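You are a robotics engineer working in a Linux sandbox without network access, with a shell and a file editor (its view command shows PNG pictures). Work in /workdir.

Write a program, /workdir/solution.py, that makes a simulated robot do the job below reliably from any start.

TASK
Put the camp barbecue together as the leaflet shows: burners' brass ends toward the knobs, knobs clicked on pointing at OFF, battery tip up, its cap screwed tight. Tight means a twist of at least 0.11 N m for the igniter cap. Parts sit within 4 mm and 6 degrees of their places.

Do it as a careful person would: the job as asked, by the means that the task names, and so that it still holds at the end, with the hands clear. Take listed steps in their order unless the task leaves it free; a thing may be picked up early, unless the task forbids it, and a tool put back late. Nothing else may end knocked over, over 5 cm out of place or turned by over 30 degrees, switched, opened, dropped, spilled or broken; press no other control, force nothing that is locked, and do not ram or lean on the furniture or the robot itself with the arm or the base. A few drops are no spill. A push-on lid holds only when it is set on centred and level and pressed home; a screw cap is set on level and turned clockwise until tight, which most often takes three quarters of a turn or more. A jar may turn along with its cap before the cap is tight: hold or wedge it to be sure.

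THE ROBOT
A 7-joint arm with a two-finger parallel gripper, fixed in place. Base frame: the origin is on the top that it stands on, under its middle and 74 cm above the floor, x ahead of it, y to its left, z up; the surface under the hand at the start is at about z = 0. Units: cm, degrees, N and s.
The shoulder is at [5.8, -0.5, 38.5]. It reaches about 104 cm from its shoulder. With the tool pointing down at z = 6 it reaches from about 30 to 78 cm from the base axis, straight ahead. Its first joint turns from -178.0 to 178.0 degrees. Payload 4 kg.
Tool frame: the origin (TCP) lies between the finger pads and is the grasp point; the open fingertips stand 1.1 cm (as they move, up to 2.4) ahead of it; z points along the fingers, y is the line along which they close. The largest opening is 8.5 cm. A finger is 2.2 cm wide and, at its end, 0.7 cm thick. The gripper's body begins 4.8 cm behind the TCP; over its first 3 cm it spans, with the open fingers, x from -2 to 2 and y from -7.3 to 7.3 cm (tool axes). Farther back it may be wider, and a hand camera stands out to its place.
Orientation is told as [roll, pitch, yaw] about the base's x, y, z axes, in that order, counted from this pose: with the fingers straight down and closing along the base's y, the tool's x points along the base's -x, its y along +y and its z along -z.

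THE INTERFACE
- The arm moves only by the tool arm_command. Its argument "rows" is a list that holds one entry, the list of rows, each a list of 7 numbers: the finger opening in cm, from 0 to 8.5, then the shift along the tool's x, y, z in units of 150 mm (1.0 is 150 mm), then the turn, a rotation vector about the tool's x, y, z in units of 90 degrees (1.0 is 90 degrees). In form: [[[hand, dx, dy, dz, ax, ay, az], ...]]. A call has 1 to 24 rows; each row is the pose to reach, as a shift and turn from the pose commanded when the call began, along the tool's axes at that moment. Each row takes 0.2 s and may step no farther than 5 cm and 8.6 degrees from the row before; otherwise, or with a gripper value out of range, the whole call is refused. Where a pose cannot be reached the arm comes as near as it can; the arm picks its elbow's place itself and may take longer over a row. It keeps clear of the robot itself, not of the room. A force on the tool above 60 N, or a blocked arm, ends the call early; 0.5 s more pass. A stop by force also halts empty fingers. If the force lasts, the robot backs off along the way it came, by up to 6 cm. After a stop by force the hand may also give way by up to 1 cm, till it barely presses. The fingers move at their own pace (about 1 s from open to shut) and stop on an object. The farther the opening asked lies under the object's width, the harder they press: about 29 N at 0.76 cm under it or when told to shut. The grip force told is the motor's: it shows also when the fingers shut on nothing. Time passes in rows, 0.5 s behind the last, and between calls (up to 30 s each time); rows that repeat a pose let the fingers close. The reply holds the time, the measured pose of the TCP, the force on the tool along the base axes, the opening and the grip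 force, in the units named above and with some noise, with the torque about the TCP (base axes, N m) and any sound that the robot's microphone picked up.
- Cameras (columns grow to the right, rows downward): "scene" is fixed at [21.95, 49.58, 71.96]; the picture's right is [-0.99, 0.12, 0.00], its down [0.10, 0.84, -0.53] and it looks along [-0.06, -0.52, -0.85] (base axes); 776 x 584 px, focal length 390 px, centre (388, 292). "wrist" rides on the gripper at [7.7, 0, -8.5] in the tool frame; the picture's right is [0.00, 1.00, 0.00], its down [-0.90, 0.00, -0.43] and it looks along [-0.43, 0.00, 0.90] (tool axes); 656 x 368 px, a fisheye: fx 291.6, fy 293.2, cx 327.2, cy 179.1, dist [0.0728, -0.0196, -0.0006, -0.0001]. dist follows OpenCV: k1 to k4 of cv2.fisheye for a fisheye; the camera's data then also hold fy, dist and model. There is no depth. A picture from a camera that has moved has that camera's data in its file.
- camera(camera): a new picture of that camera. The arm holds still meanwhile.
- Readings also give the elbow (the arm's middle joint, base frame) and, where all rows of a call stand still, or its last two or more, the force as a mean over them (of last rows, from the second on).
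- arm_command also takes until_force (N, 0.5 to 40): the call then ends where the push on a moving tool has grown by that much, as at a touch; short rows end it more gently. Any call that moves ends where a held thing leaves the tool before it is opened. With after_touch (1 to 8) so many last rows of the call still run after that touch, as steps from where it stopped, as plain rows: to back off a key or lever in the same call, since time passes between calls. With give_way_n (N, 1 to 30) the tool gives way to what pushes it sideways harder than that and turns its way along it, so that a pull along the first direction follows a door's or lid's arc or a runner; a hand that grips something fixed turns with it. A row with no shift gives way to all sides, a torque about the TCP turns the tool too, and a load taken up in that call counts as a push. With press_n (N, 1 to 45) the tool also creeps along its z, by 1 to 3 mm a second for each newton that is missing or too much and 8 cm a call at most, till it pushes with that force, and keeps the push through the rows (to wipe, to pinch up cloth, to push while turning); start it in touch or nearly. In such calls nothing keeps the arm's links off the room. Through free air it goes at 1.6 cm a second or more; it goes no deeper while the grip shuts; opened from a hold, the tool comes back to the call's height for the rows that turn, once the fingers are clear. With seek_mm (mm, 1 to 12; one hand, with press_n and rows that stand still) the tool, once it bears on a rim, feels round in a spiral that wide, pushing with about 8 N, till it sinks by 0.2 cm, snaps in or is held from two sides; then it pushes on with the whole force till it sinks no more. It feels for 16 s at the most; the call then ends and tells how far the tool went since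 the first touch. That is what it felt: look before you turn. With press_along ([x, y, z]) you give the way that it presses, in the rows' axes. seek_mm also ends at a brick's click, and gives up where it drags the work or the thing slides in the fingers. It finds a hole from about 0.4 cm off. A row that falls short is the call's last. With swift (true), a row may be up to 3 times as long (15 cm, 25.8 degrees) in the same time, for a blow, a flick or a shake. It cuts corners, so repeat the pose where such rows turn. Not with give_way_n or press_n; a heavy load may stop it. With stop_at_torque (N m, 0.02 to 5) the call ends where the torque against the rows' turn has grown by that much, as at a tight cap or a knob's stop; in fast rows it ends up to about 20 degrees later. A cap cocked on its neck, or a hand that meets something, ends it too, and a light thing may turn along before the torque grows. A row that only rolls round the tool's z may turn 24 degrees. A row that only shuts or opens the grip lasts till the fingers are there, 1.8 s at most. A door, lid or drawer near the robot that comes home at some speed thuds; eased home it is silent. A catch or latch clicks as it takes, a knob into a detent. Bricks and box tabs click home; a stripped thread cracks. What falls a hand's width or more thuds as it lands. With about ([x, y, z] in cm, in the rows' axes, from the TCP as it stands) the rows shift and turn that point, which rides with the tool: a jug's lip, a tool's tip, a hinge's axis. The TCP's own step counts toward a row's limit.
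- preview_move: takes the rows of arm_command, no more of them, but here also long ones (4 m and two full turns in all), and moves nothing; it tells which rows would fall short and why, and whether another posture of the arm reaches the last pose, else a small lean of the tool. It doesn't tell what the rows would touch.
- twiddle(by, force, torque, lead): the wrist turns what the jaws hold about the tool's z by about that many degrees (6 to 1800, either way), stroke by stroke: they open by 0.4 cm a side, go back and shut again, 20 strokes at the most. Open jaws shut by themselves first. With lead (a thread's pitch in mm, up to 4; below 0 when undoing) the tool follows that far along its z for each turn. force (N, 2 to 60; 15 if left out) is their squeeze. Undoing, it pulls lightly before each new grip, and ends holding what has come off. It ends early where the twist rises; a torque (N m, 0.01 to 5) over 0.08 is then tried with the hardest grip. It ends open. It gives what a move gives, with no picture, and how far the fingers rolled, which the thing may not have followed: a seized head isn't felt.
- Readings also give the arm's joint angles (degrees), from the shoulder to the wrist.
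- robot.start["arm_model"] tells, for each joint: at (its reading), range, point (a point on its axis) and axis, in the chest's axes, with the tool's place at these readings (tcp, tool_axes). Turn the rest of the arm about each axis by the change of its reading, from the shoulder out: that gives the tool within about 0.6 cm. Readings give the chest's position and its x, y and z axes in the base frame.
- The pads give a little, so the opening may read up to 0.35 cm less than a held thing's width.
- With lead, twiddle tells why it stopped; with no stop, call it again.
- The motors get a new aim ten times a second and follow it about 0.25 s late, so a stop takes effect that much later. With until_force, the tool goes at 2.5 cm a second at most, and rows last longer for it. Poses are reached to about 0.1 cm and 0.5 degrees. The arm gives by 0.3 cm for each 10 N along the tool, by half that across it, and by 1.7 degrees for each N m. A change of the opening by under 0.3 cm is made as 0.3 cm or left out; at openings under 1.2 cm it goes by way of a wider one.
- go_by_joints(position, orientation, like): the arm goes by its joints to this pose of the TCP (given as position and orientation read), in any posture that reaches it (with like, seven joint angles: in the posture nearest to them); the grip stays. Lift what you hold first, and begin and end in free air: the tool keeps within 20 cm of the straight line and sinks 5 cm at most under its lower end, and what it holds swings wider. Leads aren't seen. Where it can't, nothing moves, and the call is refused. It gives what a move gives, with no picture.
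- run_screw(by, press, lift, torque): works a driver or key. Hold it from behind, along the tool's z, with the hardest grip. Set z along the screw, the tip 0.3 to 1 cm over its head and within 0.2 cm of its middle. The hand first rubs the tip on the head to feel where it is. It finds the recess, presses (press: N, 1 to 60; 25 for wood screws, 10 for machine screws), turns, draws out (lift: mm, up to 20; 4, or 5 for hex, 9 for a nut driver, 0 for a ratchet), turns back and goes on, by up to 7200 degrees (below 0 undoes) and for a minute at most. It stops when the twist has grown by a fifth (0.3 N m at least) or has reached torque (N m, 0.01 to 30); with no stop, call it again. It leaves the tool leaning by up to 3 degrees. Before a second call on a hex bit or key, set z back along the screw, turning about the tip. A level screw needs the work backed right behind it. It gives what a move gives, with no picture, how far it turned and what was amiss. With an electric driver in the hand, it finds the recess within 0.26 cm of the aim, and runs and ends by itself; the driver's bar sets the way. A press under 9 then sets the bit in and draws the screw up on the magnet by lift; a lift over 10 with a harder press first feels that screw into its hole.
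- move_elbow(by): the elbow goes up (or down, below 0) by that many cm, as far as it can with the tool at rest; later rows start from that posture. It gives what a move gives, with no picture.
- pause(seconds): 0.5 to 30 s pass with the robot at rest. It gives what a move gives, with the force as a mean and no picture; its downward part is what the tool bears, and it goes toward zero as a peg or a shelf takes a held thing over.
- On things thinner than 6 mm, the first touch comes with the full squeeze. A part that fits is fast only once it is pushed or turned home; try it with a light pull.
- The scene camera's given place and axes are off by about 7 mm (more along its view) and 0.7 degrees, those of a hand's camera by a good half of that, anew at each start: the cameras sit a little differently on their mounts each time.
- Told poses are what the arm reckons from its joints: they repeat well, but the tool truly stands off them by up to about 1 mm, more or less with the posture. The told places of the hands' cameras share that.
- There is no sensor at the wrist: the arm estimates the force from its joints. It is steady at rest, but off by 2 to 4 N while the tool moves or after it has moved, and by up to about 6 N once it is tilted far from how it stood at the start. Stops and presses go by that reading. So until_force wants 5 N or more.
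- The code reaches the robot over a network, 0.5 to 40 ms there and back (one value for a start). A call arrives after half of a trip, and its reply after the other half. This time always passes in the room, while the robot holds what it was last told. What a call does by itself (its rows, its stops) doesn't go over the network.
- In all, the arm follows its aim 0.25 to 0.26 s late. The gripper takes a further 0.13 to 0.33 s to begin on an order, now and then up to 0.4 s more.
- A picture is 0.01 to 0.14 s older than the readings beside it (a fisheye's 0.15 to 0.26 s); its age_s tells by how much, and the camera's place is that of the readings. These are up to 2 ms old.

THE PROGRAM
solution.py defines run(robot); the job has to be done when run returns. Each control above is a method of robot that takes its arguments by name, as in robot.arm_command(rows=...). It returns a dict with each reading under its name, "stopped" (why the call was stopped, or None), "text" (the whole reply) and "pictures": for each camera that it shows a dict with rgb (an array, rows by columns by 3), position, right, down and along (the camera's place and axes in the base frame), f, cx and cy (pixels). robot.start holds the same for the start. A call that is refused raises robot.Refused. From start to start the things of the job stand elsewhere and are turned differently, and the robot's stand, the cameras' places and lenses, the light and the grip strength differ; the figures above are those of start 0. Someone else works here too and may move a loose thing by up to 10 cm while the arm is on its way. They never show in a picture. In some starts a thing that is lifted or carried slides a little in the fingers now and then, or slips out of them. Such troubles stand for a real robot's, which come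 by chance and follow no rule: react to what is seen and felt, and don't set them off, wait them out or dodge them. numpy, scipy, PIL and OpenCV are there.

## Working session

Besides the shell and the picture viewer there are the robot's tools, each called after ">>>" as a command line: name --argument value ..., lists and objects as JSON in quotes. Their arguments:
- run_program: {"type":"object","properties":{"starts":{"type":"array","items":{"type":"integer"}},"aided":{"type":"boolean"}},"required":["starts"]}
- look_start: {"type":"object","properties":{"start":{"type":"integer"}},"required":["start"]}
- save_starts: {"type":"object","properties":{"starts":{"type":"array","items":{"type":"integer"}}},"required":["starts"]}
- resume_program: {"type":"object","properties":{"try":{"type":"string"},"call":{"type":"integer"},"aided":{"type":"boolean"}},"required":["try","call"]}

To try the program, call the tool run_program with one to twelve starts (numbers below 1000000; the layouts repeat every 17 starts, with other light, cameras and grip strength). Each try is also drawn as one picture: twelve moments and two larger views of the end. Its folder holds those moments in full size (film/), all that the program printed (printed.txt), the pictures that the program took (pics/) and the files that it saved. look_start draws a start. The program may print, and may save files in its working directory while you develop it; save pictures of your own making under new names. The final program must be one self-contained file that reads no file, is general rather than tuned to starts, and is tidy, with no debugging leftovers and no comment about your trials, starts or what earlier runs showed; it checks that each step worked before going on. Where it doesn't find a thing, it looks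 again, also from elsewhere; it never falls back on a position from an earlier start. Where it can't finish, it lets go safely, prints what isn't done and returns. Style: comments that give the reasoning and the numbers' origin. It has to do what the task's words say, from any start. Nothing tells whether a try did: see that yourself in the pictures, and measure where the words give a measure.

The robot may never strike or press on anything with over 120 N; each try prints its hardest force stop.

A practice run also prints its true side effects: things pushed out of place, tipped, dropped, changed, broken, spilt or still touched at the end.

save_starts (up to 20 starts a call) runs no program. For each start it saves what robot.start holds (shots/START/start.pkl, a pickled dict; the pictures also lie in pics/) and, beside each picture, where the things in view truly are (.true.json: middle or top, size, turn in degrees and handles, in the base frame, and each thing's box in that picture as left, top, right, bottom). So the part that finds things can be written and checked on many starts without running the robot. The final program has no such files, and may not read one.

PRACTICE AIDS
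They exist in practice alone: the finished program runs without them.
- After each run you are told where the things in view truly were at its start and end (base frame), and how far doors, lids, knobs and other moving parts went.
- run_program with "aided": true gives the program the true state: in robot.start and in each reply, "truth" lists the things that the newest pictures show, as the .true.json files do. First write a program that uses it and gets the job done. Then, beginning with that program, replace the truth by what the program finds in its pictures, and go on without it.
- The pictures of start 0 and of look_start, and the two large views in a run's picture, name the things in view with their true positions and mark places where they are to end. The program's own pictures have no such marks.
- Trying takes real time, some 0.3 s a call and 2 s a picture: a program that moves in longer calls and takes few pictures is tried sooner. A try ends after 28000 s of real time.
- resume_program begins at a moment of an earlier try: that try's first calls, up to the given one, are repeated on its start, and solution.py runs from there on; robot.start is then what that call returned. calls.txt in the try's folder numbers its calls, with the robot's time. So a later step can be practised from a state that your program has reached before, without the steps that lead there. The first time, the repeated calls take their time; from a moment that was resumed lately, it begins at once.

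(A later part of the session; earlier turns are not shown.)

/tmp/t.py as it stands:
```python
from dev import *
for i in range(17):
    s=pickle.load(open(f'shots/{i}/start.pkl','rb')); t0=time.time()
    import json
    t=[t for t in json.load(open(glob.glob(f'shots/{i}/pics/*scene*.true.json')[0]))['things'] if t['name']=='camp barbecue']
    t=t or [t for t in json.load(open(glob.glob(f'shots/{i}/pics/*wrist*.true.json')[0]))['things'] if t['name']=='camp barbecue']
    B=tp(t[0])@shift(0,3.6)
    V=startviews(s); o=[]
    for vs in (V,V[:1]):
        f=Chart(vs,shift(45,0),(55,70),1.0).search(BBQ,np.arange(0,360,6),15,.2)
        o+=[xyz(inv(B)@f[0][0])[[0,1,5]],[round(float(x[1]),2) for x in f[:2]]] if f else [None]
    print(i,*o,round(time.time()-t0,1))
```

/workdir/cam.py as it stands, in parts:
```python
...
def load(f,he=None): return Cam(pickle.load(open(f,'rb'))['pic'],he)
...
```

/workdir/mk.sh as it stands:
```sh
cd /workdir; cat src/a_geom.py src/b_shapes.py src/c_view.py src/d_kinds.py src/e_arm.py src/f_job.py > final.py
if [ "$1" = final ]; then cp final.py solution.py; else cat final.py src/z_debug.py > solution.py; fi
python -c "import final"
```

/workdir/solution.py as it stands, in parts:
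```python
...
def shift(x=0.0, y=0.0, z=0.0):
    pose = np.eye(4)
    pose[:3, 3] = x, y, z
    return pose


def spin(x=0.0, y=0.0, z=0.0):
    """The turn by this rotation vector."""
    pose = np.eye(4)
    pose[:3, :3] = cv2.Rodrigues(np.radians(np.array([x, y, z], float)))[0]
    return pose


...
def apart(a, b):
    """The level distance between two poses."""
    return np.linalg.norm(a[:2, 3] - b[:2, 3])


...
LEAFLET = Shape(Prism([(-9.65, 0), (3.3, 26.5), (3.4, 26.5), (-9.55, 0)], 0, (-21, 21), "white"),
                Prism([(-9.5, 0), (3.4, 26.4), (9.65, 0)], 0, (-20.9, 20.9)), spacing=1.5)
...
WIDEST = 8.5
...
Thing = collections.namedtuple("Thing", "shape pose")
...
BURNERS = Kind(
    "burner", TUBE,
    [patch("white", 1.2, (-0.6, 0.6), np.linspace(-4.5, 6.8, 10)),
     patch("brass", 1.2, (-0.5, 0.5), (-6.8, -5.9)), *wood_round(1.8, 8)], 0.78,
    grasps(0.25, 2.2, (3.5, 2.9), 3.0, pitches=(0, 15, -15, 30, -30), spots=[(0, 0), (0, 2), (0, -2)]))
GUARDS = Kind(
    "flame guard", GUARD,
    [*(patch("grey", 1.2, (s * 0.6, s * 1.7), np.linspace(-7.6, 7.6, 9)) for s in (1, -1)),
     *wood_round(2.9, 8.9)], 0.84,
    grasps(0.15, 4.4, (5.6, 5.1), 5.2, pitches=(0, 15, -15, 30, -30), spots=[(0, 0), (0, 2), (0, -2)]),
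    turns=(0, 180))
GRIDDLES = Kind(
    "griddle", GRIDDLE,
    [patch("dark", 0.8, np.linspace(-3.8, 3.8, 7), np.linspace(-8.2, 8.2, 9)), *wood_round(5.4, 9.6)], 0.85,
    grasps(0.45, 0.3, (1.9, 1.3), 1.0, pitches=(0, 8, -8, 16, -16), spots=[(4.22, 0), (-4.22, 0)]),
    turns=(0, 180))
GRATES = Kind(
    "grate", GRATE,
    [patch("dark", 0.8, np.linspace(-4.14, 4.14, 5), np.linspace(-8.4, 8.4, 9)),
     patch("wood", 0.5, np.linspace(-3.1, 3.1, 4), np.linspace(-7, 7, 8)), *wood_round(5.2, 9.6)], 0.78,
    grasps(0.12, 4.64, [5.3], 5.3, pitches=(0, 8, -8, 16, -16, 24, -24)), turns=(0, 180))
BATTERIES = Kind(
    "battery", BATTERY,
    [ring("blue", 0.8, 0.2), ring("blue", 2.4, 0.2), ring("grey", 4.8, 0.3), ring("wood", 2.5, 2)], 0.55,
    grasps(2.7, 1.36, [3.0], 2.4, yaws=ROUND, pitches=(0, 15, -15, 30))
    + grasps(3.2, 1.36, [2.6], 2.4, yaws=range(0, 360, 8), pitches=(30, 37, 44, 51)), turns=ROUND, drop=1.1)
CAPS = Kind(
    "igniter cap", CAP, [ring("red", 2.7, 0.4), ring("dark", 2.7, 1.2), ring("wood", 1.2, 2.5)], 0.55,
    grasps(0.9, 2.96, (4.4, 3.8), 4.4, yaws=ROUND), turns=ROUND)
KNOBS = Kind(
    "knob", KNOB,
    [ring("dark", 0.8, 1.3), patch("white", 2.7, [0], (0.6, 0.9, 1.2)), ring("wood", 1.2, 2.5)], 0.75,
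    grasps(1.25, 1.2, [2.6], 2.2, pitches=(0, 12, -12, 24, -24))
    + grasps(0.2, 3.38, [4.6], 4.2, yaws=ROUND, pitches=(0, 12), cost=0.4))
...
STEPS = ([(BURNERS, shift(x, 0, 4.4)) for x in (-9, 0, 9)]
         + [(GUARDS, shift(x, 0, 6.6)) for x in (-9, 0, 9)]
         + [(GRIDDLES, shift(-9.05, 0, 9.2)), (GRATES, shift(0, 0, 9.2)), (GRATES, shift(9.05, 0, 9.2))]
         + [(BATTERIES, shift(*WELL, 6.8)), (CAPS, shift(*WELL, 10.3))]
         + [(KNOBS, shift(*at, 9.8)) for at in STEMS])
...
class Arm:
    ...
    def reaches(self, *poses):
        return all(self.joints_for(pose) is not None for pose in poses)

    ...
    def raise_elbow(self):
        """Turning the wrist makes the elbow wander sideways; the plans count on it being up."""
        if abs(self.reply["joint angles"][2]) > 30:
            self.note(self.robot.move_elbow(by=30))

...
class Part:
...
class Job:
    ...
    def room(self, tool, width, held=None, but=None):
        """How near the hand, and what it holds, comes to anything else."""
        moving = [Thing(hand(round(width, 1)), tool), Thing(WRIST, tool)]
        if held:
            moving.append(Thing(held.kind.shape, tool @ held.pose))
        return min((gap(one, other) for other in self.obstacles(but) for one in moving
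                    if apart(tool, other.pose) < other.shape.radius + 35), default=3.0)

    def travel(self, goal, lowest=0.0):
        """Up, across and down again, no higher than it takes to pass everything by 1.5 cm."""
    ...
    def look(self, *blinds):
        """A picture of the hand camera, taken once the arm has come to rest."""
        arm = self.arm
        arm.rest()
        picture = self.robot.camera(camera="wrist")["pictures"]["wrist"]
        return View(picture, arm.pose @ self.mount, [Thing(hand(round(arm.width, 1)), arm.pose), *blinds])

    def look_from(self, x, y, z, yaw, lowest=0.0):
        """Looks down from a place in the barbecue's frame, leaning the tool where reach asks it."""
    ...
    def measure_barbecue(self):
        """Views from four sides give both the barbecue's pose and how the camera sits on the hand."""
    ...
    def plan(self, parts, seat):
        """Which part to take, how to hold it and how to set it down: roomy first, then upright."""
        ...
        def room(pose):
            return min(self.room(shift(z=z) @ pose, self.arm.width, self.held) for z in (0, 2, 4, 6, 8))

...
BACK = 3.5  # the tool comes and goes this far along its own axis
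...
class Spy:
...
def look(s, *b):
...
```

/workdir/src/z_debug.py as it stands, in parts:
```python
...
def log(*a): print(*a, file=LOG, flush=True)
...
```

```bash
cd /workdir; cat tl.py t.py dev.py vp.py; ls runs; ls runs/021_start1 | head -80; ls shots/0 shots/0/pics
```

```text
from final import *
import pickle,glob,json,time,sys
np.set_printoptions(precision=2,suppress=True,linewidth=170)
K={'burner tube':BURNERS,'flame guard':GUARDS,'griddle plate':GRIDDLES,'grill grate':GRATES,'igniter battery':BATTERIES,'igniter cap':CAPS,'gas knob':KNOBS}
class R: pass
def truth(i): return list({(t['name'],tuple(t['centre'])):t for f in glob.glob(f'shots/{i}/pics/*.true.json') for t in json.load(open(f))['things']}.values())
tp=lambda t:shift(*t['centre'][:2])@spin(z=t['yaw'])
def job(i):
    r=R(); r.start=pickle.load(open(f'shots/{i}/start.pkl','rb')); j=Job(r)
    for t in truth(i):
        if t['name']=='camp barbecue': j.barbecue=tp(t)@shift(0,3.55)
        if t['name']=='leaflet': j.fixed.append(Thing(LEAFLET,tp(t)))
        if t['name'] in K: j.loose.append(Part(K[t['name']],tp(t)))
    return j
def upto(j,n):
    for kind,seat in STEPS[:n]:
        ps=sorted((p for p in j.loose if p.kind is kind),key=lambda p:apart(p.pose,j.barbecue))
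        if ps: j.loose.remove(ps[0])
        j.fitted.append(Part(kind,seat))
def xyz(P): return np.r_[P[:3,3],turn_of(P)]
from tl import *
for i in (map(int,sys.argv[1:]) if sys.argv[1:] else range(17)):
    j=job(i); o=[];t0=time.time()
    for kind,seat in STEPS:
        ps=sorted((p for p in j.loose if p.kind is kind),key=lambda p:apart(p.pose,j.barbecue)); pl=j.plan(ps,seat)
        if pl:
            p,g,place=pl; room=j.room(p.pose@g.pose,g.opening,but=p); j.loose.remove(p)
            o.append(f'{kind.name[:3]}'+(f'p{180-tilt(g.pose):.0f}' if tilt(g.pose)<179 else '')+(f'r{tilt(place):.0f}' if tilt(place)>1 else '')+('B' if g.width==3.38 else '')+(f'({room:.1f})' if room<.8 else ''))
        else:
            o.append(kind.name[:3].upper()+'-'*len(ps)); 
            try: L=j.landing(ps[0]); o[-1]+=str((inv(j.barbecue)@L)[:2,3].round())+f'{apart(L,ps[0].pose):.0f}'
            except Setback as e: o[-1]+='X'
            if ps: j.loose.remove(ps[0])
        j.fitted.append(Part(kind,seat))
    print(i,*o,round(time.time()-t0))
import sys,pickle,glob,time
exec(''.join(open(f'/workdir/src/{n}.py').read() for n in ('a_geom','b_shapes','c_view')))
from cam import save,gam
np.set_printoptions(precision=2,suppress=True,linewidth=170)
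def lv(f,mount=MOUNT):
    d=pickle.load(open(f,'rb')); T=d.get('T')
    if T is None: T=np.eye(4); T[:3,:3]=d['R']; T[:3,3]=d['p']
    w=d.get('w',8.5)
    v=View(d['pic'],T@mount,[(hand(round(w,1)),T)]); v.T=T; v.w=w; v.truth=d.get('truth'); return v
def tp(t): return shift(*t['centre'][:2])@spin(z=t['yaw'])
def xyz(P): return np.r_[P[:3,3],turn_of(P)]
def draw(v,items,box=None,k=3,g=.8,reach=2):
    M=[(P,)+v.match(sh,P,reach) for sh,P in items]
    pts=np.vstack([v.project(apply(m[0],m[1])) for m in M]); W=np.concatenate([m[4] for m in M])
    if box is None:
        lo=np.clip(pts.min(0)-12,0,None).astype(int); hi=np.minimum(pts.max(0)+12,[656,368]).astype(int)
    else: lo,hi=np.array(box[:2]),np.array(box[2:])
    im=cv2.resize(gam(v.picture['rgb'][lo[1]:hi[1],lo[0]:hi[0]],g),None,fx=k,fy=k,interpolation=cv2.INTER_CUBIC)
    for p,w in zip(pts,W):
        q=(p-lo+.5)*k-.5; cv2.circle(im,(int(round(q[0])),int(round(q[1]))),1,(0,255,0) if w>.4 else (0,200,255) if w>.08 else (255,0,255),-1)
    return im
def startviews(s):
    out=[]
    for n,p in s['pictures'].items():
        C=np.eye(4); C[:3]=np.c_[p['right'],p['down'],p['along'],p['position']]
        out.append(View(p,C,[(hand(8.5),C@inv(MOUNT))] if n=='wrist' else []))
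    return out
L=np.linspace
BBQ=[patch("red",9.8,L(-12.5,12.5,11),(-15.5,-13,-10.7)),patch("dark",9.8,L(-8,8,5),L(-5,5,4)),
     ("red",10.4,np.array([(x,y) for x in (-13.7,13.7) for y in L(-9,9,7)]+[(x,9.2) for x in L(-12,12,9)])),]
def beside(x,y):
    return [patch("wood",.8,(s*x,),L(-y+1,y-1,8)) for s in (1,-1)]+[patch("wood",.8,L(1.3-x,x-1.3,4),(-y,y))]
PR={'burner tube':(TUBE,[patch("white",1.2,(-.6,.6),L(-4.5,6.8,10)),patch("brass",1.2,(-.5,.5),(-6.8,-5.9)),*beside(1.8,8)],np.arange(0,360,4),2.5),
'flame guard':(GUARD,[*(patch("grey",1.2,(s*.6,s*1.7),L(-7.6,7.6,9)) for s in (1,-1)),*beside(2.9,8.9)],np.arange(0,180,4),4),
'griddle plate':(GRIDDLE,[patch("dark",.8,L(-3.8,3.8,7),L(-8.2,8.2,9)),*beside(5.4,9.6)],np.arange(0,180,4),8),
'grill grate':(GRATE,[patch("dark",.8,L(-4.1,4.1,5),L(-8.4,8.4,9)),patch("wood",.5,L(-3.07,3.07,4),L(-7,7,8)),*beside(5.2,9.6)],np.arange(0,180,3),8),
'igniter battery':(BATTERY,[ring("blue",.8,.2),ring("blue",2.4,.2),ring("grey",4.8,.3),ring("wood",2.5,2)],[0],2),
'igniter cap':(CAP,[ring("red",2.7,.4),ring("dark",2.7,1.2),ring("wood",1.2,2.5)],[0],3),
'gas knob':(KNOB,[ring("dark",.8,1.3),patch("white",2.7,(0,),(.6,.9,1.2)),ring("wood",1.2,2.5)],np.arange(0,360,15),3),
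'leaflet':(LEAFLET,[patch("white",.7,L(-20,20,21),(-9.3,)),patch("wood",0,L(-20,20,21),(-10.4,)),patch("white",9,(-20.3,20.3),(-5.5,)),patch("white",17,(-20.3,20.3),(-1.8,))],np.arange(-40,40,2),20)}
def agree(sh,P,V):
    best=sorted(V,key=lambda v:np.linalg.norm(v.pose[:3,3]-P[:3,3])-1000*v.shows(apply(P,sh.points[::7])).mean().round(1))[:2]
    n,q=fit(sh,best,lambda n,v:P@shift(n[0],n[1])@spin(z=n[2]),[.5,.5,5],(5,3,2))
    return P@shift(n[0],n[1])@spin(z=n[2]),q
def calib(V,B0):
    B0=Chart(V[:4],B0,(26,26),.5).search(BBQ,np.arange(-16,17,2),15,.2)[0][0]
    place=lambda n,v: v.pose@inv(nudge(n[3:]))@inv(v.pose)@B0@shift(n[0],n[1])@spin(z=n[2])
    n,q=fit(TOP,V,place,[2,2,3,1,1,1,2,2,2],(16,12,8,5,3,2,2))
    return B0@shift(n[0],n[1])@spin(z=n[2]),MOUNT@nudge(n[3:]),q
def truths(V):
    return list({(t['name'],tuple(t['centre'])):t for v in V for t in v.truth}.values())
import sys,cv2,numpy as np,pickle
# vp.py scale cols gamma files...
scale,cols,g=float(sys.argv[1]),int(sys.argv[2]),float(sys.argv[3])
ims=[]
for f in sys.argv[4:]:
    if f.endswith('pkl'):
        im=pickle.load(open(f,'rb'))['pic']['rgb']; im=im[:,:,::-1] if im.ndim==3 else cv2.imdecode(im,1)
    else: im=cv2.imread(f)
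    im=(255*(im/255.)**g).astype(np.uint8)
    im=cv2.resize(im,None,fx=scale,fy=scale,interpolation=cv2.INTER_CUBIC if scale>1 else cv2.INTER_AREA)
    cv2.putText(im,'/'.join(f.split('/')[-2:])[:-4],(4,14),0,.5,(0,255,255),1); ims.append(im)
H=max(i.shape[0] for i in ims);W=max(i.shape[1] for i in ims)
ims=[cv2.copyMakeBorder(i,0,H-i.shape[0],0,W-i.shape[1],cv2.BORDER_CONSTANT) for i in ims]
while len(ims)%cols: ims.append(ims[0]*0)
cv2.imwrite('tmp/v.png',np.vstack([np.hstack(ims[k:k+cols]) for k in range(0,len(ims),cols)]))
002_start12
003_start3
004_start1
005_start3
006_start4
007_start4
008_start4
009_start4
010_start4
011_start4
012_start4
013_start4
014_start4
015_start4
016_start4
017_start4
018_start0
018_start5
019_start0
019_start12
019_start14
019_start3
019_start5
019_start8
020_start0
020_start6
021_start1
021_start13
021_start14
021_start2
021_start4
021_start5
calls.txt
err.txt
film
film.png
log.txt
pics
printed.txt
solution.py
v001_measure_barbecue.pkl
v002_measure_barbecue.pkl
v003_measure_barbecue.pkl
v004_measure_barbecue.pkl
v005_survey.pkl
v006_survey.pkl
v007_survey.pkl
v008_survey.pkl
v009_survey.pkl
v010_survey.pkl
v011_inspect.pkl
v012_spot_barbecue.pkl
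v013_measure_barbecue.pkl
v014_measure_barbecue.pkl
v015_measure_barbecue.pkl
v016_measure_barbecue.pkl
v017_survey.pkl
v018_survey.pkl
v019_survey.pkl
v020_survey.pkl
v021_survey.pkl
v022_survey.pkl
v023_inspect.pkl
v024_take.pkl
v025_lower.pkl
v026_check_seat.pkl
v027_inspect.pkl
v028_take.pkl
v029_lower.pkl
v030_check_seat.pkl
v031_inspect.pkl
v032_take.pkl
v033_lower.pkl
v034_check_seat.pkl
v035_inspect.pkl
v036_take.pkl
v037_lower.pkl
v038_check_seat.pkl
v039_inspect.pkl
v040_take.pkl
v041_lower.pkl
v042_check_seat.pkl
v043_inspect.pkl
v044_take.pkl
v045_lower.pkl
v046_check_seat.pkl
v047_inspect.pkl
v048_take.pkl
v049_lower.pkl
v050_check_seat.pkl
v051_survey.pkl
v052_survey.pkl
v053_survey.pkl
v054_survey.pkl
v055_survey.pkl
v056_survey.pkl
v057_inspect.pkl
v058_take.pkl
v059_lower.pkl
v060_check_seat.pkl
v061_measure_barbecue.pkl
v062_measure_barbecue.pkl
v063_measure_barbecue.pkl
v064_measure_barbecue.pkl
v065_survey.pkl
v066_survey.pkl
v067_survey.pkl
v068_survey.pkl
v069_survey.pkl
v070_survey.pkl
v071_measure_barbecue.pkl
v072_measure_barbecue.pkl
shots/0:
pics
start.pkl

shots/0/pics:
000_scene.json
000_scene.png
000_scene.true.json
000_wrist.json
000_wrist.png
000_wrist.true.json
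```

View /workdir/start0/pics/000_scene.png

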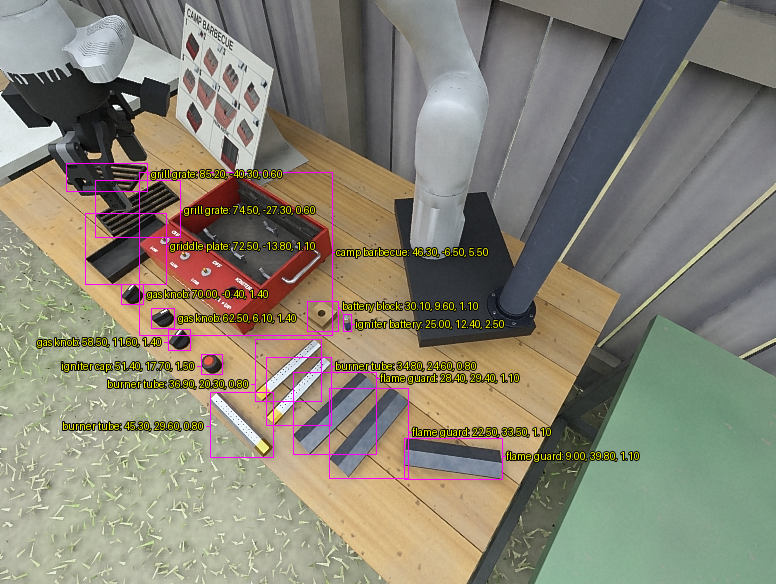

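```bash
cd /workdir; python vp.py 1 2 1 runs/021_start1/v009_survey.pkl runs/021_start1/v010_survey.pkl runs/021_start1/v005_survey.pkl runs/021_start1/v057_inspect.pkl runs/021_start1/v058_take.pkl runs/021_start1/v059_lower.pkl
```

```text
(no output)
```

View /workdir/tmp/v.png

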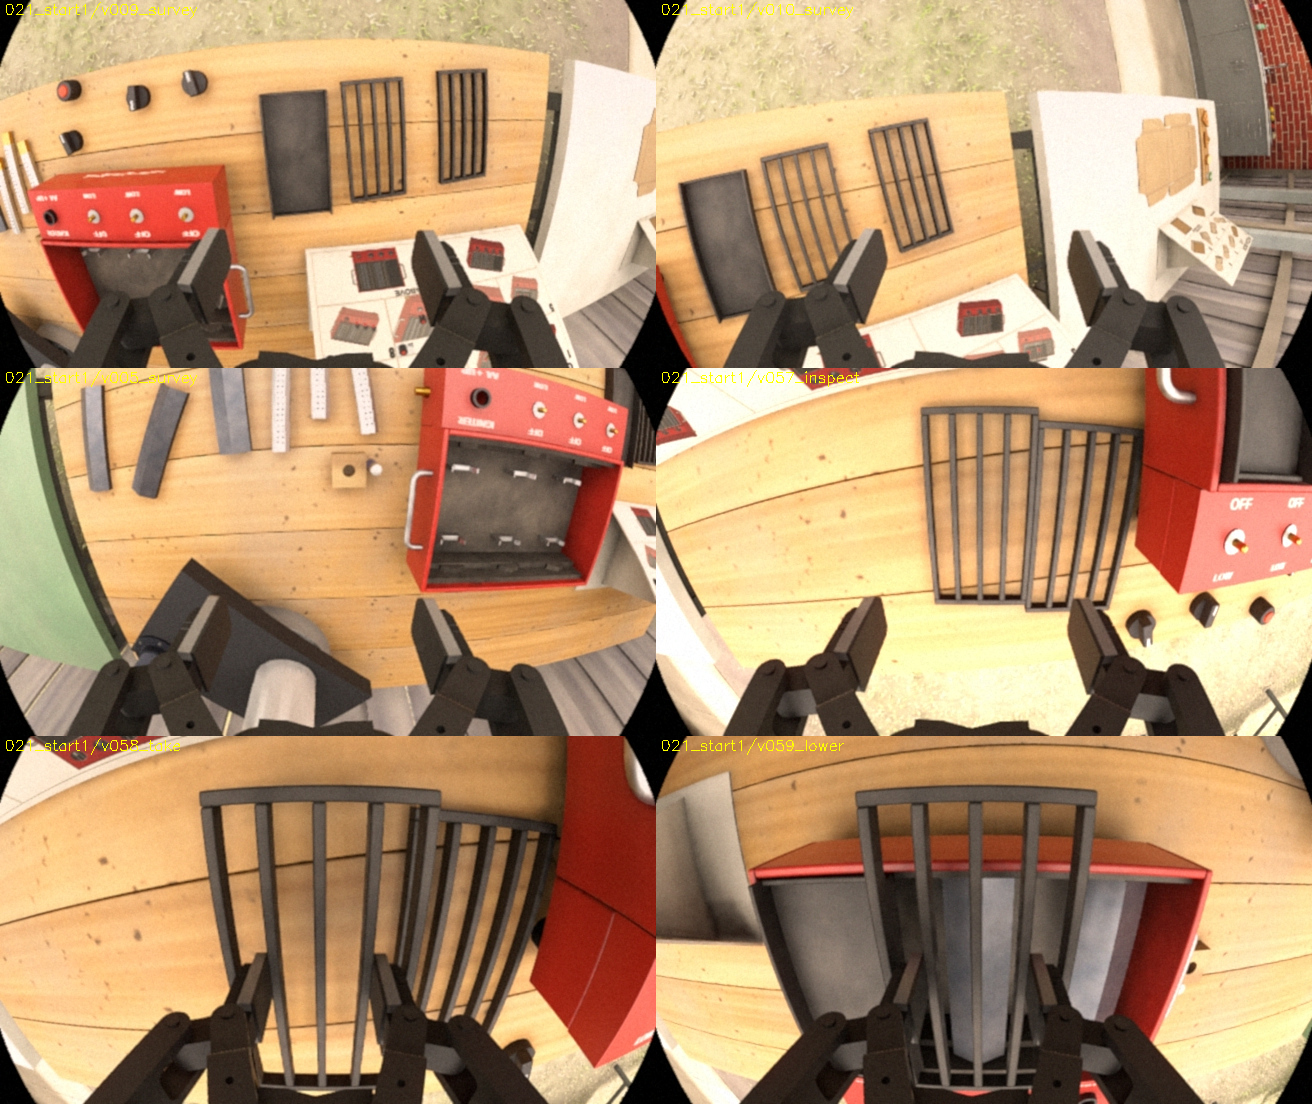

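>>> save_starts --starts '[37,38,39,40,41,42,43,44,45,46,47,48,49,50,51,52,53,54,55,56]'

```text
shots/37: start.pkl, pics/000_scene.true.json, pics/000_wrist.true.json
shots/38: start.pkl, pics/000_scene.true.json, pics/000_wrist.true.json
shots/39: start.pkl, pics/000_scene.true.json, pics/000_wrist.true.json
shots/40: start.pkl, pics/000_scene.true.json, pics/000_wrist.true.json
shots/41: start.pkl, pics/000_scene.true.json, pics/000_wrist.true.json
shots/42: start.pkl, pics/000_scene.true.json, pics/000_wrist.true.json
shots/43: start.pkl, pics/000_scene.true.json, pics/000_wrist.true.json
shots/44: start.pkl, pics/000_scene.true.json, pics/000_wrist.true.json
shots/45: start.pkl, pics/000_scene.true.json, pics/000_wrist.true.json
shots/46: start.pkl, pics/000_scene.true.json, pics/000_wrist.true.json
shots/47: start.pkl, pics/000_scene.true.json, pics/000_wrist.true.json
shots/48: start.pkl, pics/000_scene.true.json, pics/000_wrist.true.json
shots/49: start.pkl, pics/000_scene.true.json, pics/000_wrist.true.json
shots/50: start.pkl, pics/000_scene.true.json, pics/000_wrist.true.json
shots/51: start.pkl, pics/000_scene.true.json, pics/000_wrist.true.json
shots/52: start.pkl, pics/000_scene.true.json, pics/000_wrist.true.json
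shots/53: start.pkl, pics/000_scene.true.json, pics/000_wrist.true.json
shots/54: start.pkl, pics/000_scene.true.json, pics/000_wrist.true.json
shots/55: start.pkl, pics/000_scene.true.json, pics/000_wrist.true.json
shots/56: start.pkl, pics/000_scene.true.json, pics/000_wrist.true.json
```

>>> save_starts --starts '[57,58,59,60,61,62,63,64,65,66,67,68,69,70,71,72,73,74,75,76]'

```text
shots/57: start.pkl, pics/000_scene.true.json, pics/000_wrist.true.json
shots/58: start.pkl, pics/000_scene.true.json, pics/000_wrist.true.json
shots/59: start.pkl, pics/000_scene.true.json, pics/000_wrist.true.json
shots/60: start.pkl, pics/000_scene.true.json, pics/000_wrist.true.json
shots/61: start.pkl, pics/000_scene.true.json, pics/000_wrist.true.json
shots/62: start.pkl, pics/000_scene.true.json, pics/000_wrist.true.json
shots/63: start.pkl, pics/000_scene.true.json, pics/000_wrist.true.json
shots/64: start.pkl, pics/000_scene.true.json, pics/000_wrist.true.json
shots/65: start.pkl, pics/000_scene.true.json, pics/000_wrist.true.json
shots/66: start.pkl, pics/000_scene.true.json, pics/000_wrist.true.json
shots/67: start.pkl, pics/000_scene.true.json, pics/000_wrist.true.json
shots/68: start.pkl, pics/000_scene.true.json, pics/000_wrist.true.json
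shots/69: start.pkl, pics/000_scene.true.json, pics/000_wrist.true.json
shots/70: start.pkl, pics/000_scene.true.json, pics/000_wrist.true.json
shots/71: start.pkl, pics/000_scene.true.json, pics/000_wrist.true.json
shots/72: start.pkl, pics/000_scene.true.json, pics/000_wrist.true.json
shots/73: start.pkl, pics/000_scene.true.json, pics/000_wrist.true.json
shots/74: start.pkl, pics/000_scene.true.json, pics/000_wrist.true.json
shots/75: start.pkl, pics/000_scene.true.json, pics/000_wrist.true.json
shots/76: start.pkl, pics/000_scene.true.json, pics/000_wrist.true.json
```

```bash
cd /workdir; cat > tmp/st.py <<'E'
import sys; sys.path.insert(0,'/workdir')
from tl import *
rows=[]
for i in range(77):
    s=pickle.load(open(f'shots/{i}/start.pkl','rb')); im=s['pictures']['wrist']['rgb'].astype(np.float32)
    sh=np.log(cv2.GaussianBlur(im,(0,0),.6)+8); r,g,b=np.moveaxis(sh,-1,0)
    t=(np.abs(r-g-.28)<.17)&(np.abs(g-b-.55)<.35)&(g>4.2)
    m=np.median(im[t],axis=0); n=(im-cv2.GaussianBlur(im,(0,0),1.5))[t][:,1]
    G=cv2.GaussianBlur(im[:,:,1],(0,0),.5); e1=np.percentile(np.abs(cv2.Sobel(G,-1,1,0))[200:,150:500],99.3)/ np.percentile(np.abs(cv2.Sobel(cv2.GaussianBlur(G,(0,0),2),-1,1,0))[200:,150:500],99.3)
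    rows.append((i,i%17,*m,np.log(m[0]/m[1]),np.log(m[1]/m[2]),t.mean(),(im[t][:,0]>252).mean(),np.median(np.abs(n))*1.48,e1))
for r in rows: print('%2d L%2d rgb %3.0f %3.0f %3.0f rg %.2f gb %.2f share %.2f sat %.2f noise %.1f sharp %.2f'%r)
E
python tmp/st.py
```

```text
 0 L 0 rgb 191 159 117 rg 0.18 gb 0.31 share 0.19 sat 0.00 noise 2.5 sharp 2.01
 1 L 1 rgb 204 150  94 rg 0.31 gb 0.47 share 0.36 sat 0.10 noise 3.3 sharp 1.83
 2 L 2 rgb 196 155 100 rg 0.23 gb 0.44 share 0.21 sat 0.00 noise 2.6 sharp 2.01
 3 L 3 rgb 198 151  95 rg 0.27 gb 0.46 share 0.26 sat 0.00 noise 3.1 sharp 1.95
 4 L 4 rgb 218 181 132 rg 0.19 gb 0.32 share 0.15 sat 0.18 noise 2.7 sharp 1.86
 5 L 5 rgb 243 205 154 rg 0.17 gb 0.29 share 0.07 sat 0.35 noise 3.6 sharp 2.03
 6 L 6 rgb 214 168 112 rg 0.24 gb 0.41 share 0.22 sat 0.00 noise 2.6 sharp 1.95
 7 L 7 rgb 188 150 100 rg 0.23 gb 0.41 share 0.18 sat 0.00 noise 2.8 sharp 1.87
 8 L 8 rgb 217 177 124 rg 0.20 gb 0.36 share 0.16 sat 0.00 noise 3.8 sharp 2.12
 9 L 9 rgb 162 134  93 rg 0.19 gb 0.37 share 0.28 sat 0.00 noise 2.3 sharp 2.15
10 L10 rgb 219 175 121 rg 0.22 gb 0.37 share 0.22 sat 0.00 noise 2.6 sharp 1.96
11 L11 rgb 221 178 133 rg 0.22 gb 0.29 share 0.29 sat 0.16 noise 2.8 sharp 1.86
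12 L12 rgb 213 171 115 rg 0.22 gb 0.40 share 0.14 sat 0.00 noise 2.8 sharp 1.89
13 L13 rgb 188 150  97 rg 0.23 gb 0.44 share 0.28 sat 0.01 noise 2.3 sharp 1.76
14 L14 rgb 188 153  98 rg 0.21 gb 0.45 share 0.20 sat 0.00 noise 2.6 sharp 1.97
15 L15 rgb 212 168 114 rg 0.23 gb 0.39 share 0.21 sat 0.02 noise 3.2 sharp 2.01
16 L16 rgb 191 153 101 rg 0.22 gb 0.42 share 0.21 sat 0.00 noise 2.9 sharp 2.07
17 L 0 rgb 225 179 126 rg 0.23 gb 0.35 share 0.20 sat 0.00 noise 2.0 sharp 1.82
18 L 1 rgb 188 154 115 rg 0.20 gb 0.29 share 0.18 sat 0.03 noise 2.5 sharp 1.95
19 L 2 rgb 178 141  92 rg 0.23 gb 0.43 share 0.19 sat 0.00 noise 3.4 sharp 2.12
20 L 3 rgb 221 170 106 rg 0.26 gb 0.47 share 0.18 sat 0.00 noise 2.2 sharp 1.93
21 L 4 rgb 200 160 115 rg 0.22 gb 0.33 share 0.19 sat 0.00 noise 2.4 sharp 2.00
22 L 5 rgb 233 192 143 rg 0.19 gb 0.29 share 0.11 sat 0.23 noise 3.5 sharp 1.88
23 L 6 rgb 239 192 134 rg 0.22 gb 0.36 share 0.19 sat 0.34 noise 2.3 sharp 1.79
24 L 7 rgb 190 158 105 rg 0.18 gb 0.41 share 0.18 sat 0.00 noise 2.1 sharp 1.82
25 L 8 rgb 180 148 103 rg 0.20 gb 0.36 share 0.17 sat 0.00 noise 2.2 sharp 2.17
26 L 9 rgb 217 175 124 rg 0.22 gb 0.34 share 0.24 sat 0.15 noise 2.9 sharp 2.18
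27 L10 rgb 235 186 133 rg 0.23 gb 0.34 share 0.20 sat 0.11 noise 2.8 sharp 2.01
28 L11 rgb 184 158 116 rg 0.15 gb 0.31 share 0.19 sat 0.00 noise 2.2 sharp 1.90
29 L12 rgb 200 162 115 rg 0.21 gb 0.34 share 0.18 sat 0.00 noise 3.0 sharp 2.18
30 L13 rgb 224 181 125 rg 0.21 gb 0.37 share 0.16 sat 0.01 noise 2.4 sharp 2.09
31 L14 rgb 192 150 103 rg 0.25 gb 0.38 share 0.21 sat 0.00 noise 3.0 sharp 2.05
32 L15 rgb 200 161 112 rg 0.22 gb 0.36 share 0.23 sat 0.13 noise 3.0 sharp 2.06
33 L16 rgb 251 205 142 rg 0.20 gb 0.37 share 0.14 sat 0.47 noise 3.0 sharp 2.03
34 L 0 rgb 208 169 115 rg 0.21 gb 0.38 share 0.19 sat 0.00 noise 2.8 sharp 1.90
35 L 1 rgb 183 148  98 rg 0.21 gb 0.41 share 0.23 sat 0.00 noise 3.4 sharp 1.96
36 L 2 rgb 207 172 115 rg 0.19 gb 0.40 share 0.22 sat 0.00 noise 3.1 sharp 1.77
37 L 3 rgb 174 136  87 rg 0.25 gb 0.45 share 0.29 sat 0.00 noise 2.5 sharp 2.01
38 L 4 rgb 229 178 123 rg 0.25 gb 0.37 share 0.16 sat 0.27 noise 3.5 sharp 1.86
39 L 5 rgb 189 155 115 rg 0.20 gb 0.30 share 0.17 sat 0.00 noise 2.7 sharp 1.88
40 L 6 rgb 172 136  96 rg 0.23 gb 0.35 share 0.31 sat 0.00 noise 2.8 sharp 1.85
41 L 7 rgb 165 131  88 rg 0.23 gb 0.40 share 0.28 sat 0.00 noise 2.2 sharp 2.14
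42 L 8 rgb 214 172 125 rg 0.22 gb 0.32 share 0.32 sat 0.00 noise 2.6 sharp 2.05
43 L 9 rgb 194 160 113 rg 0.19 gb 0.35 share 0.20 sat 0.00 noise 3.6 sharp 2.03
44 L10 rgb 172 140  95 rg 0.21 gb 0.39 share 0.24 sat 0.00 noise 2.1 sharp 1.93
45 L11 rgb 197 157 110 rg 0.23 gb 0.36 share 0.26 sat 0.00 noise 3.3 sharp 1.66
46 L12 rgb 221 173 114 rg 0.24 gb 0.42 share 0.18 sat 0.00 noise 3.3 sharp 2.25
47 L13 rgb 231 176 119 rg 0.27 gb 0.39 share 0.24 sat 0.30 noise 2.2 sharp 1.70
48 L14 rgb 183 147 101 rg 0.22 gb 0.38 share 0.21 sat 0.00 noise 3.6 sharp 2.03
49 L15 rgb 176 139  96 rg 0.24 gb 0.37 share 0.22 sat 0.00 noise 2.5 sharp 2.21
50 L16 rgb 215 166 108 rg 0.26 gb 0.43 share 0.24 sat 0.11 noise 2.5 sharp 1.67
51 L 0 rgb 204 159 109 rg 0.25 gb 0.38 share 0.23 sat 0.00 noise 3.0 sharp 1.90
52 L 1 rgb 174 140  94 rg 0.22 gb 0.40 share 0.27 sat 0.00 noise 2.8 sharp 2.11
53 L 2 rgb 241 200 139 rg 0.19 gb 0.36 share 0.13 sat 0.27 noise 3.3 sharp 1.97
54 L 3 rgb 188 149  95 rg 0.23 gb 0.45 share 0.20 sat 0.00 noise 2.6 sharp 1.87
55 L 4 rgb 193 147  96 rg 0.27 gb 0.43 share 0.24 sat 0.00 noise 3.8 sharp 2.09
56 L 5 rgb 214 159  99 rg 0.30 gb 0.47 share 0.32 sat 0.17 noise 3.3 sharp 1.95
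57 L 6 rgb 173 144 103 rg 0.18 gb 0.34 share 0.17 sat 0.00 noise 2.5 sharp 2.17
58 L 7 rgb 226 184 128 rg 0.21 gb 0.36 share 0.18 sat 0.01 noise 3.6 sharp 2.01
59 L 8 rgb 207 169 117 rg 0.20 gb 0.37 share 0.21 sat 0.00 noise 3.0 sharp 1.63
60 L 9 rgb 199 160 110 rg 0.22 gb 0.37 share 0.21 sat 0.00 noise 2.4 sharp 2.21
61 L10 rgb 213 179 128 rg 0.17 gb 0.34 share 0.20 sat 0.00 noise 3.1 sharp 2.17
62 L11 rgb 212 178 127 rg 0.17 gb 0.34 share 0.18 sat 0.01 noise 2.9 sharp 2.17
63 L12 rgb 232 190 138 rg 0.20 gb 0.32 share 0.18 sat 0.24 noise 2.9 sharp 1.73
64 L13 rgb 183 154 112 rg 0.17 gb 0.32 share 0.21 sat 0.00 noise 2.9 sharp 1.96
65 L14 rgb 226 179 121 rg 0.23 gb 0.39 share 0.19 sat 0.06 noise 3.7 sharp 2.02
66 L15 rgb 176 144  97 rg 0.20 gb 0.40 share 0.30 sat 0.00 noise 3.1 sharp 2.10
67 L16 rgb 198 160 113 rg 0.21 gb 0.35 share 0.21 sat 0.00 noise 2.7 sharp 2.12
68 L 0 rgb 212 163 103 rg 0.26 gb 0.46 share 0.31 sat 0.14 noise 3.3 sharp 1.85
69 L 1 rgb 166 126  84 rg 0.28 gb 0.41 share 0.37 sat 0.00 noise 1.9 sharp 1.95
70 L 2 rgb 230 184 128 rg 0.22 gb 0.36 share 0.22 sat 0.20 noise 2.6 sharp 2.05
71 L 3 rgb 230 191 128 rg 0.19 gb 0.40 share 0.18 sat 0.00 noise 2.6 sharp 2.10
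72 L 4 rgb 212 164 115 rg 0.26 gb 0.35 share 0.22 sat 0.02 noise 3.7 sharp 1.92
73 L 5 rgb 149 115  74 rg 0.26 gb 0.44 share 0.16 sat 0.00 noise 2.3 sharp 2.11
74 L 6 rgb 185 150  99 rg 0.21 gb 0.42 share 0.25 sat 0.00 noise 2.2 sharp 1.83
75 L 7 rgb 202 162 113 rg 0.22 gb 0.36 share 0.24 sat 0.06 noise 2.2 sharp 1.86
76 L 8 rgb 185 152 112 rg 0.20 gb 0.31 share 0.24 sat 0.00 noise 3.2 sharp 1.99
```

```bash
cd /workdir; cat > src/x_collect.py <<'E'

K={'burner tube':BURNERS,'flame guard':GUARDS,'griddle plate':GRIDDLES,'grill grate':GRATES,'igniter battery':BATTERIES,'igniter cap':CAPS,'gas knob':KNOBS}
def run(robot):
    robot=Spy(robot); job=Job(robot); T={}
    def add(tr):
        for t in tr or []: T[t['name'],tuple(np.round(t['centre']))]=t
    add(robot.start['truth'])
    tp=lambda t:shift(*t['centre'][:2])@spin(z=t['yaw'])
    job.barbecue=[tp(t)@shift(0,3.55) for t in T.values() if t['name']=='camp barbecue'][0]
    job.spot_barbecue=lambda:job.barbecue
    B=job.barbecue
    try: job.measure_barbecue()
    except Setback as e: print(e); job.barbecue=B
    def survey():
        for x, y in ((26, -2), (52, -20), (26, -20), (0, -20), (-24, -20), (-42, -20)):
            job.look_from(x, y, 30, 90); add(robot.truth)
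    survey()
    for t in T.values():
        if t['name']=='leaflet': job.fixed.append(Thing(LEAFLET,tp(t)))
        if t['name'] in K: job.loose.append(Part(K[t['name']],tp(t)))
    def inspect(part,tool):
        for back in (12, 16, 20, 9):
            for vantage in (tool @ shift(z=-back), shift(z=back) @ tool @ shift(z=-BACK)):
                if job.arm.reaches(vantage) and job.room(vantage, WIDEST) > 1.6:
                    job.travel(vantage); job.arm.raise_elbow(); job.look(); return
    todo=list(job.loose)
    for kind,seat in STEPS:
        ps=sorted((p for p in todo if p.kind is kind),key=lambda p:apart(p.pose,job.barbecue))
        pl=job.plan(ps,seat)
        if pl:
            todo.remove(pl[0])
            try: inspect(pl[0],pl[0].pose@pl[1].pose)
            except Setback as e: print(e)
E
sh mk.sh; cat src/x_collect.py >> solution.py
```

```text
(no output)
```

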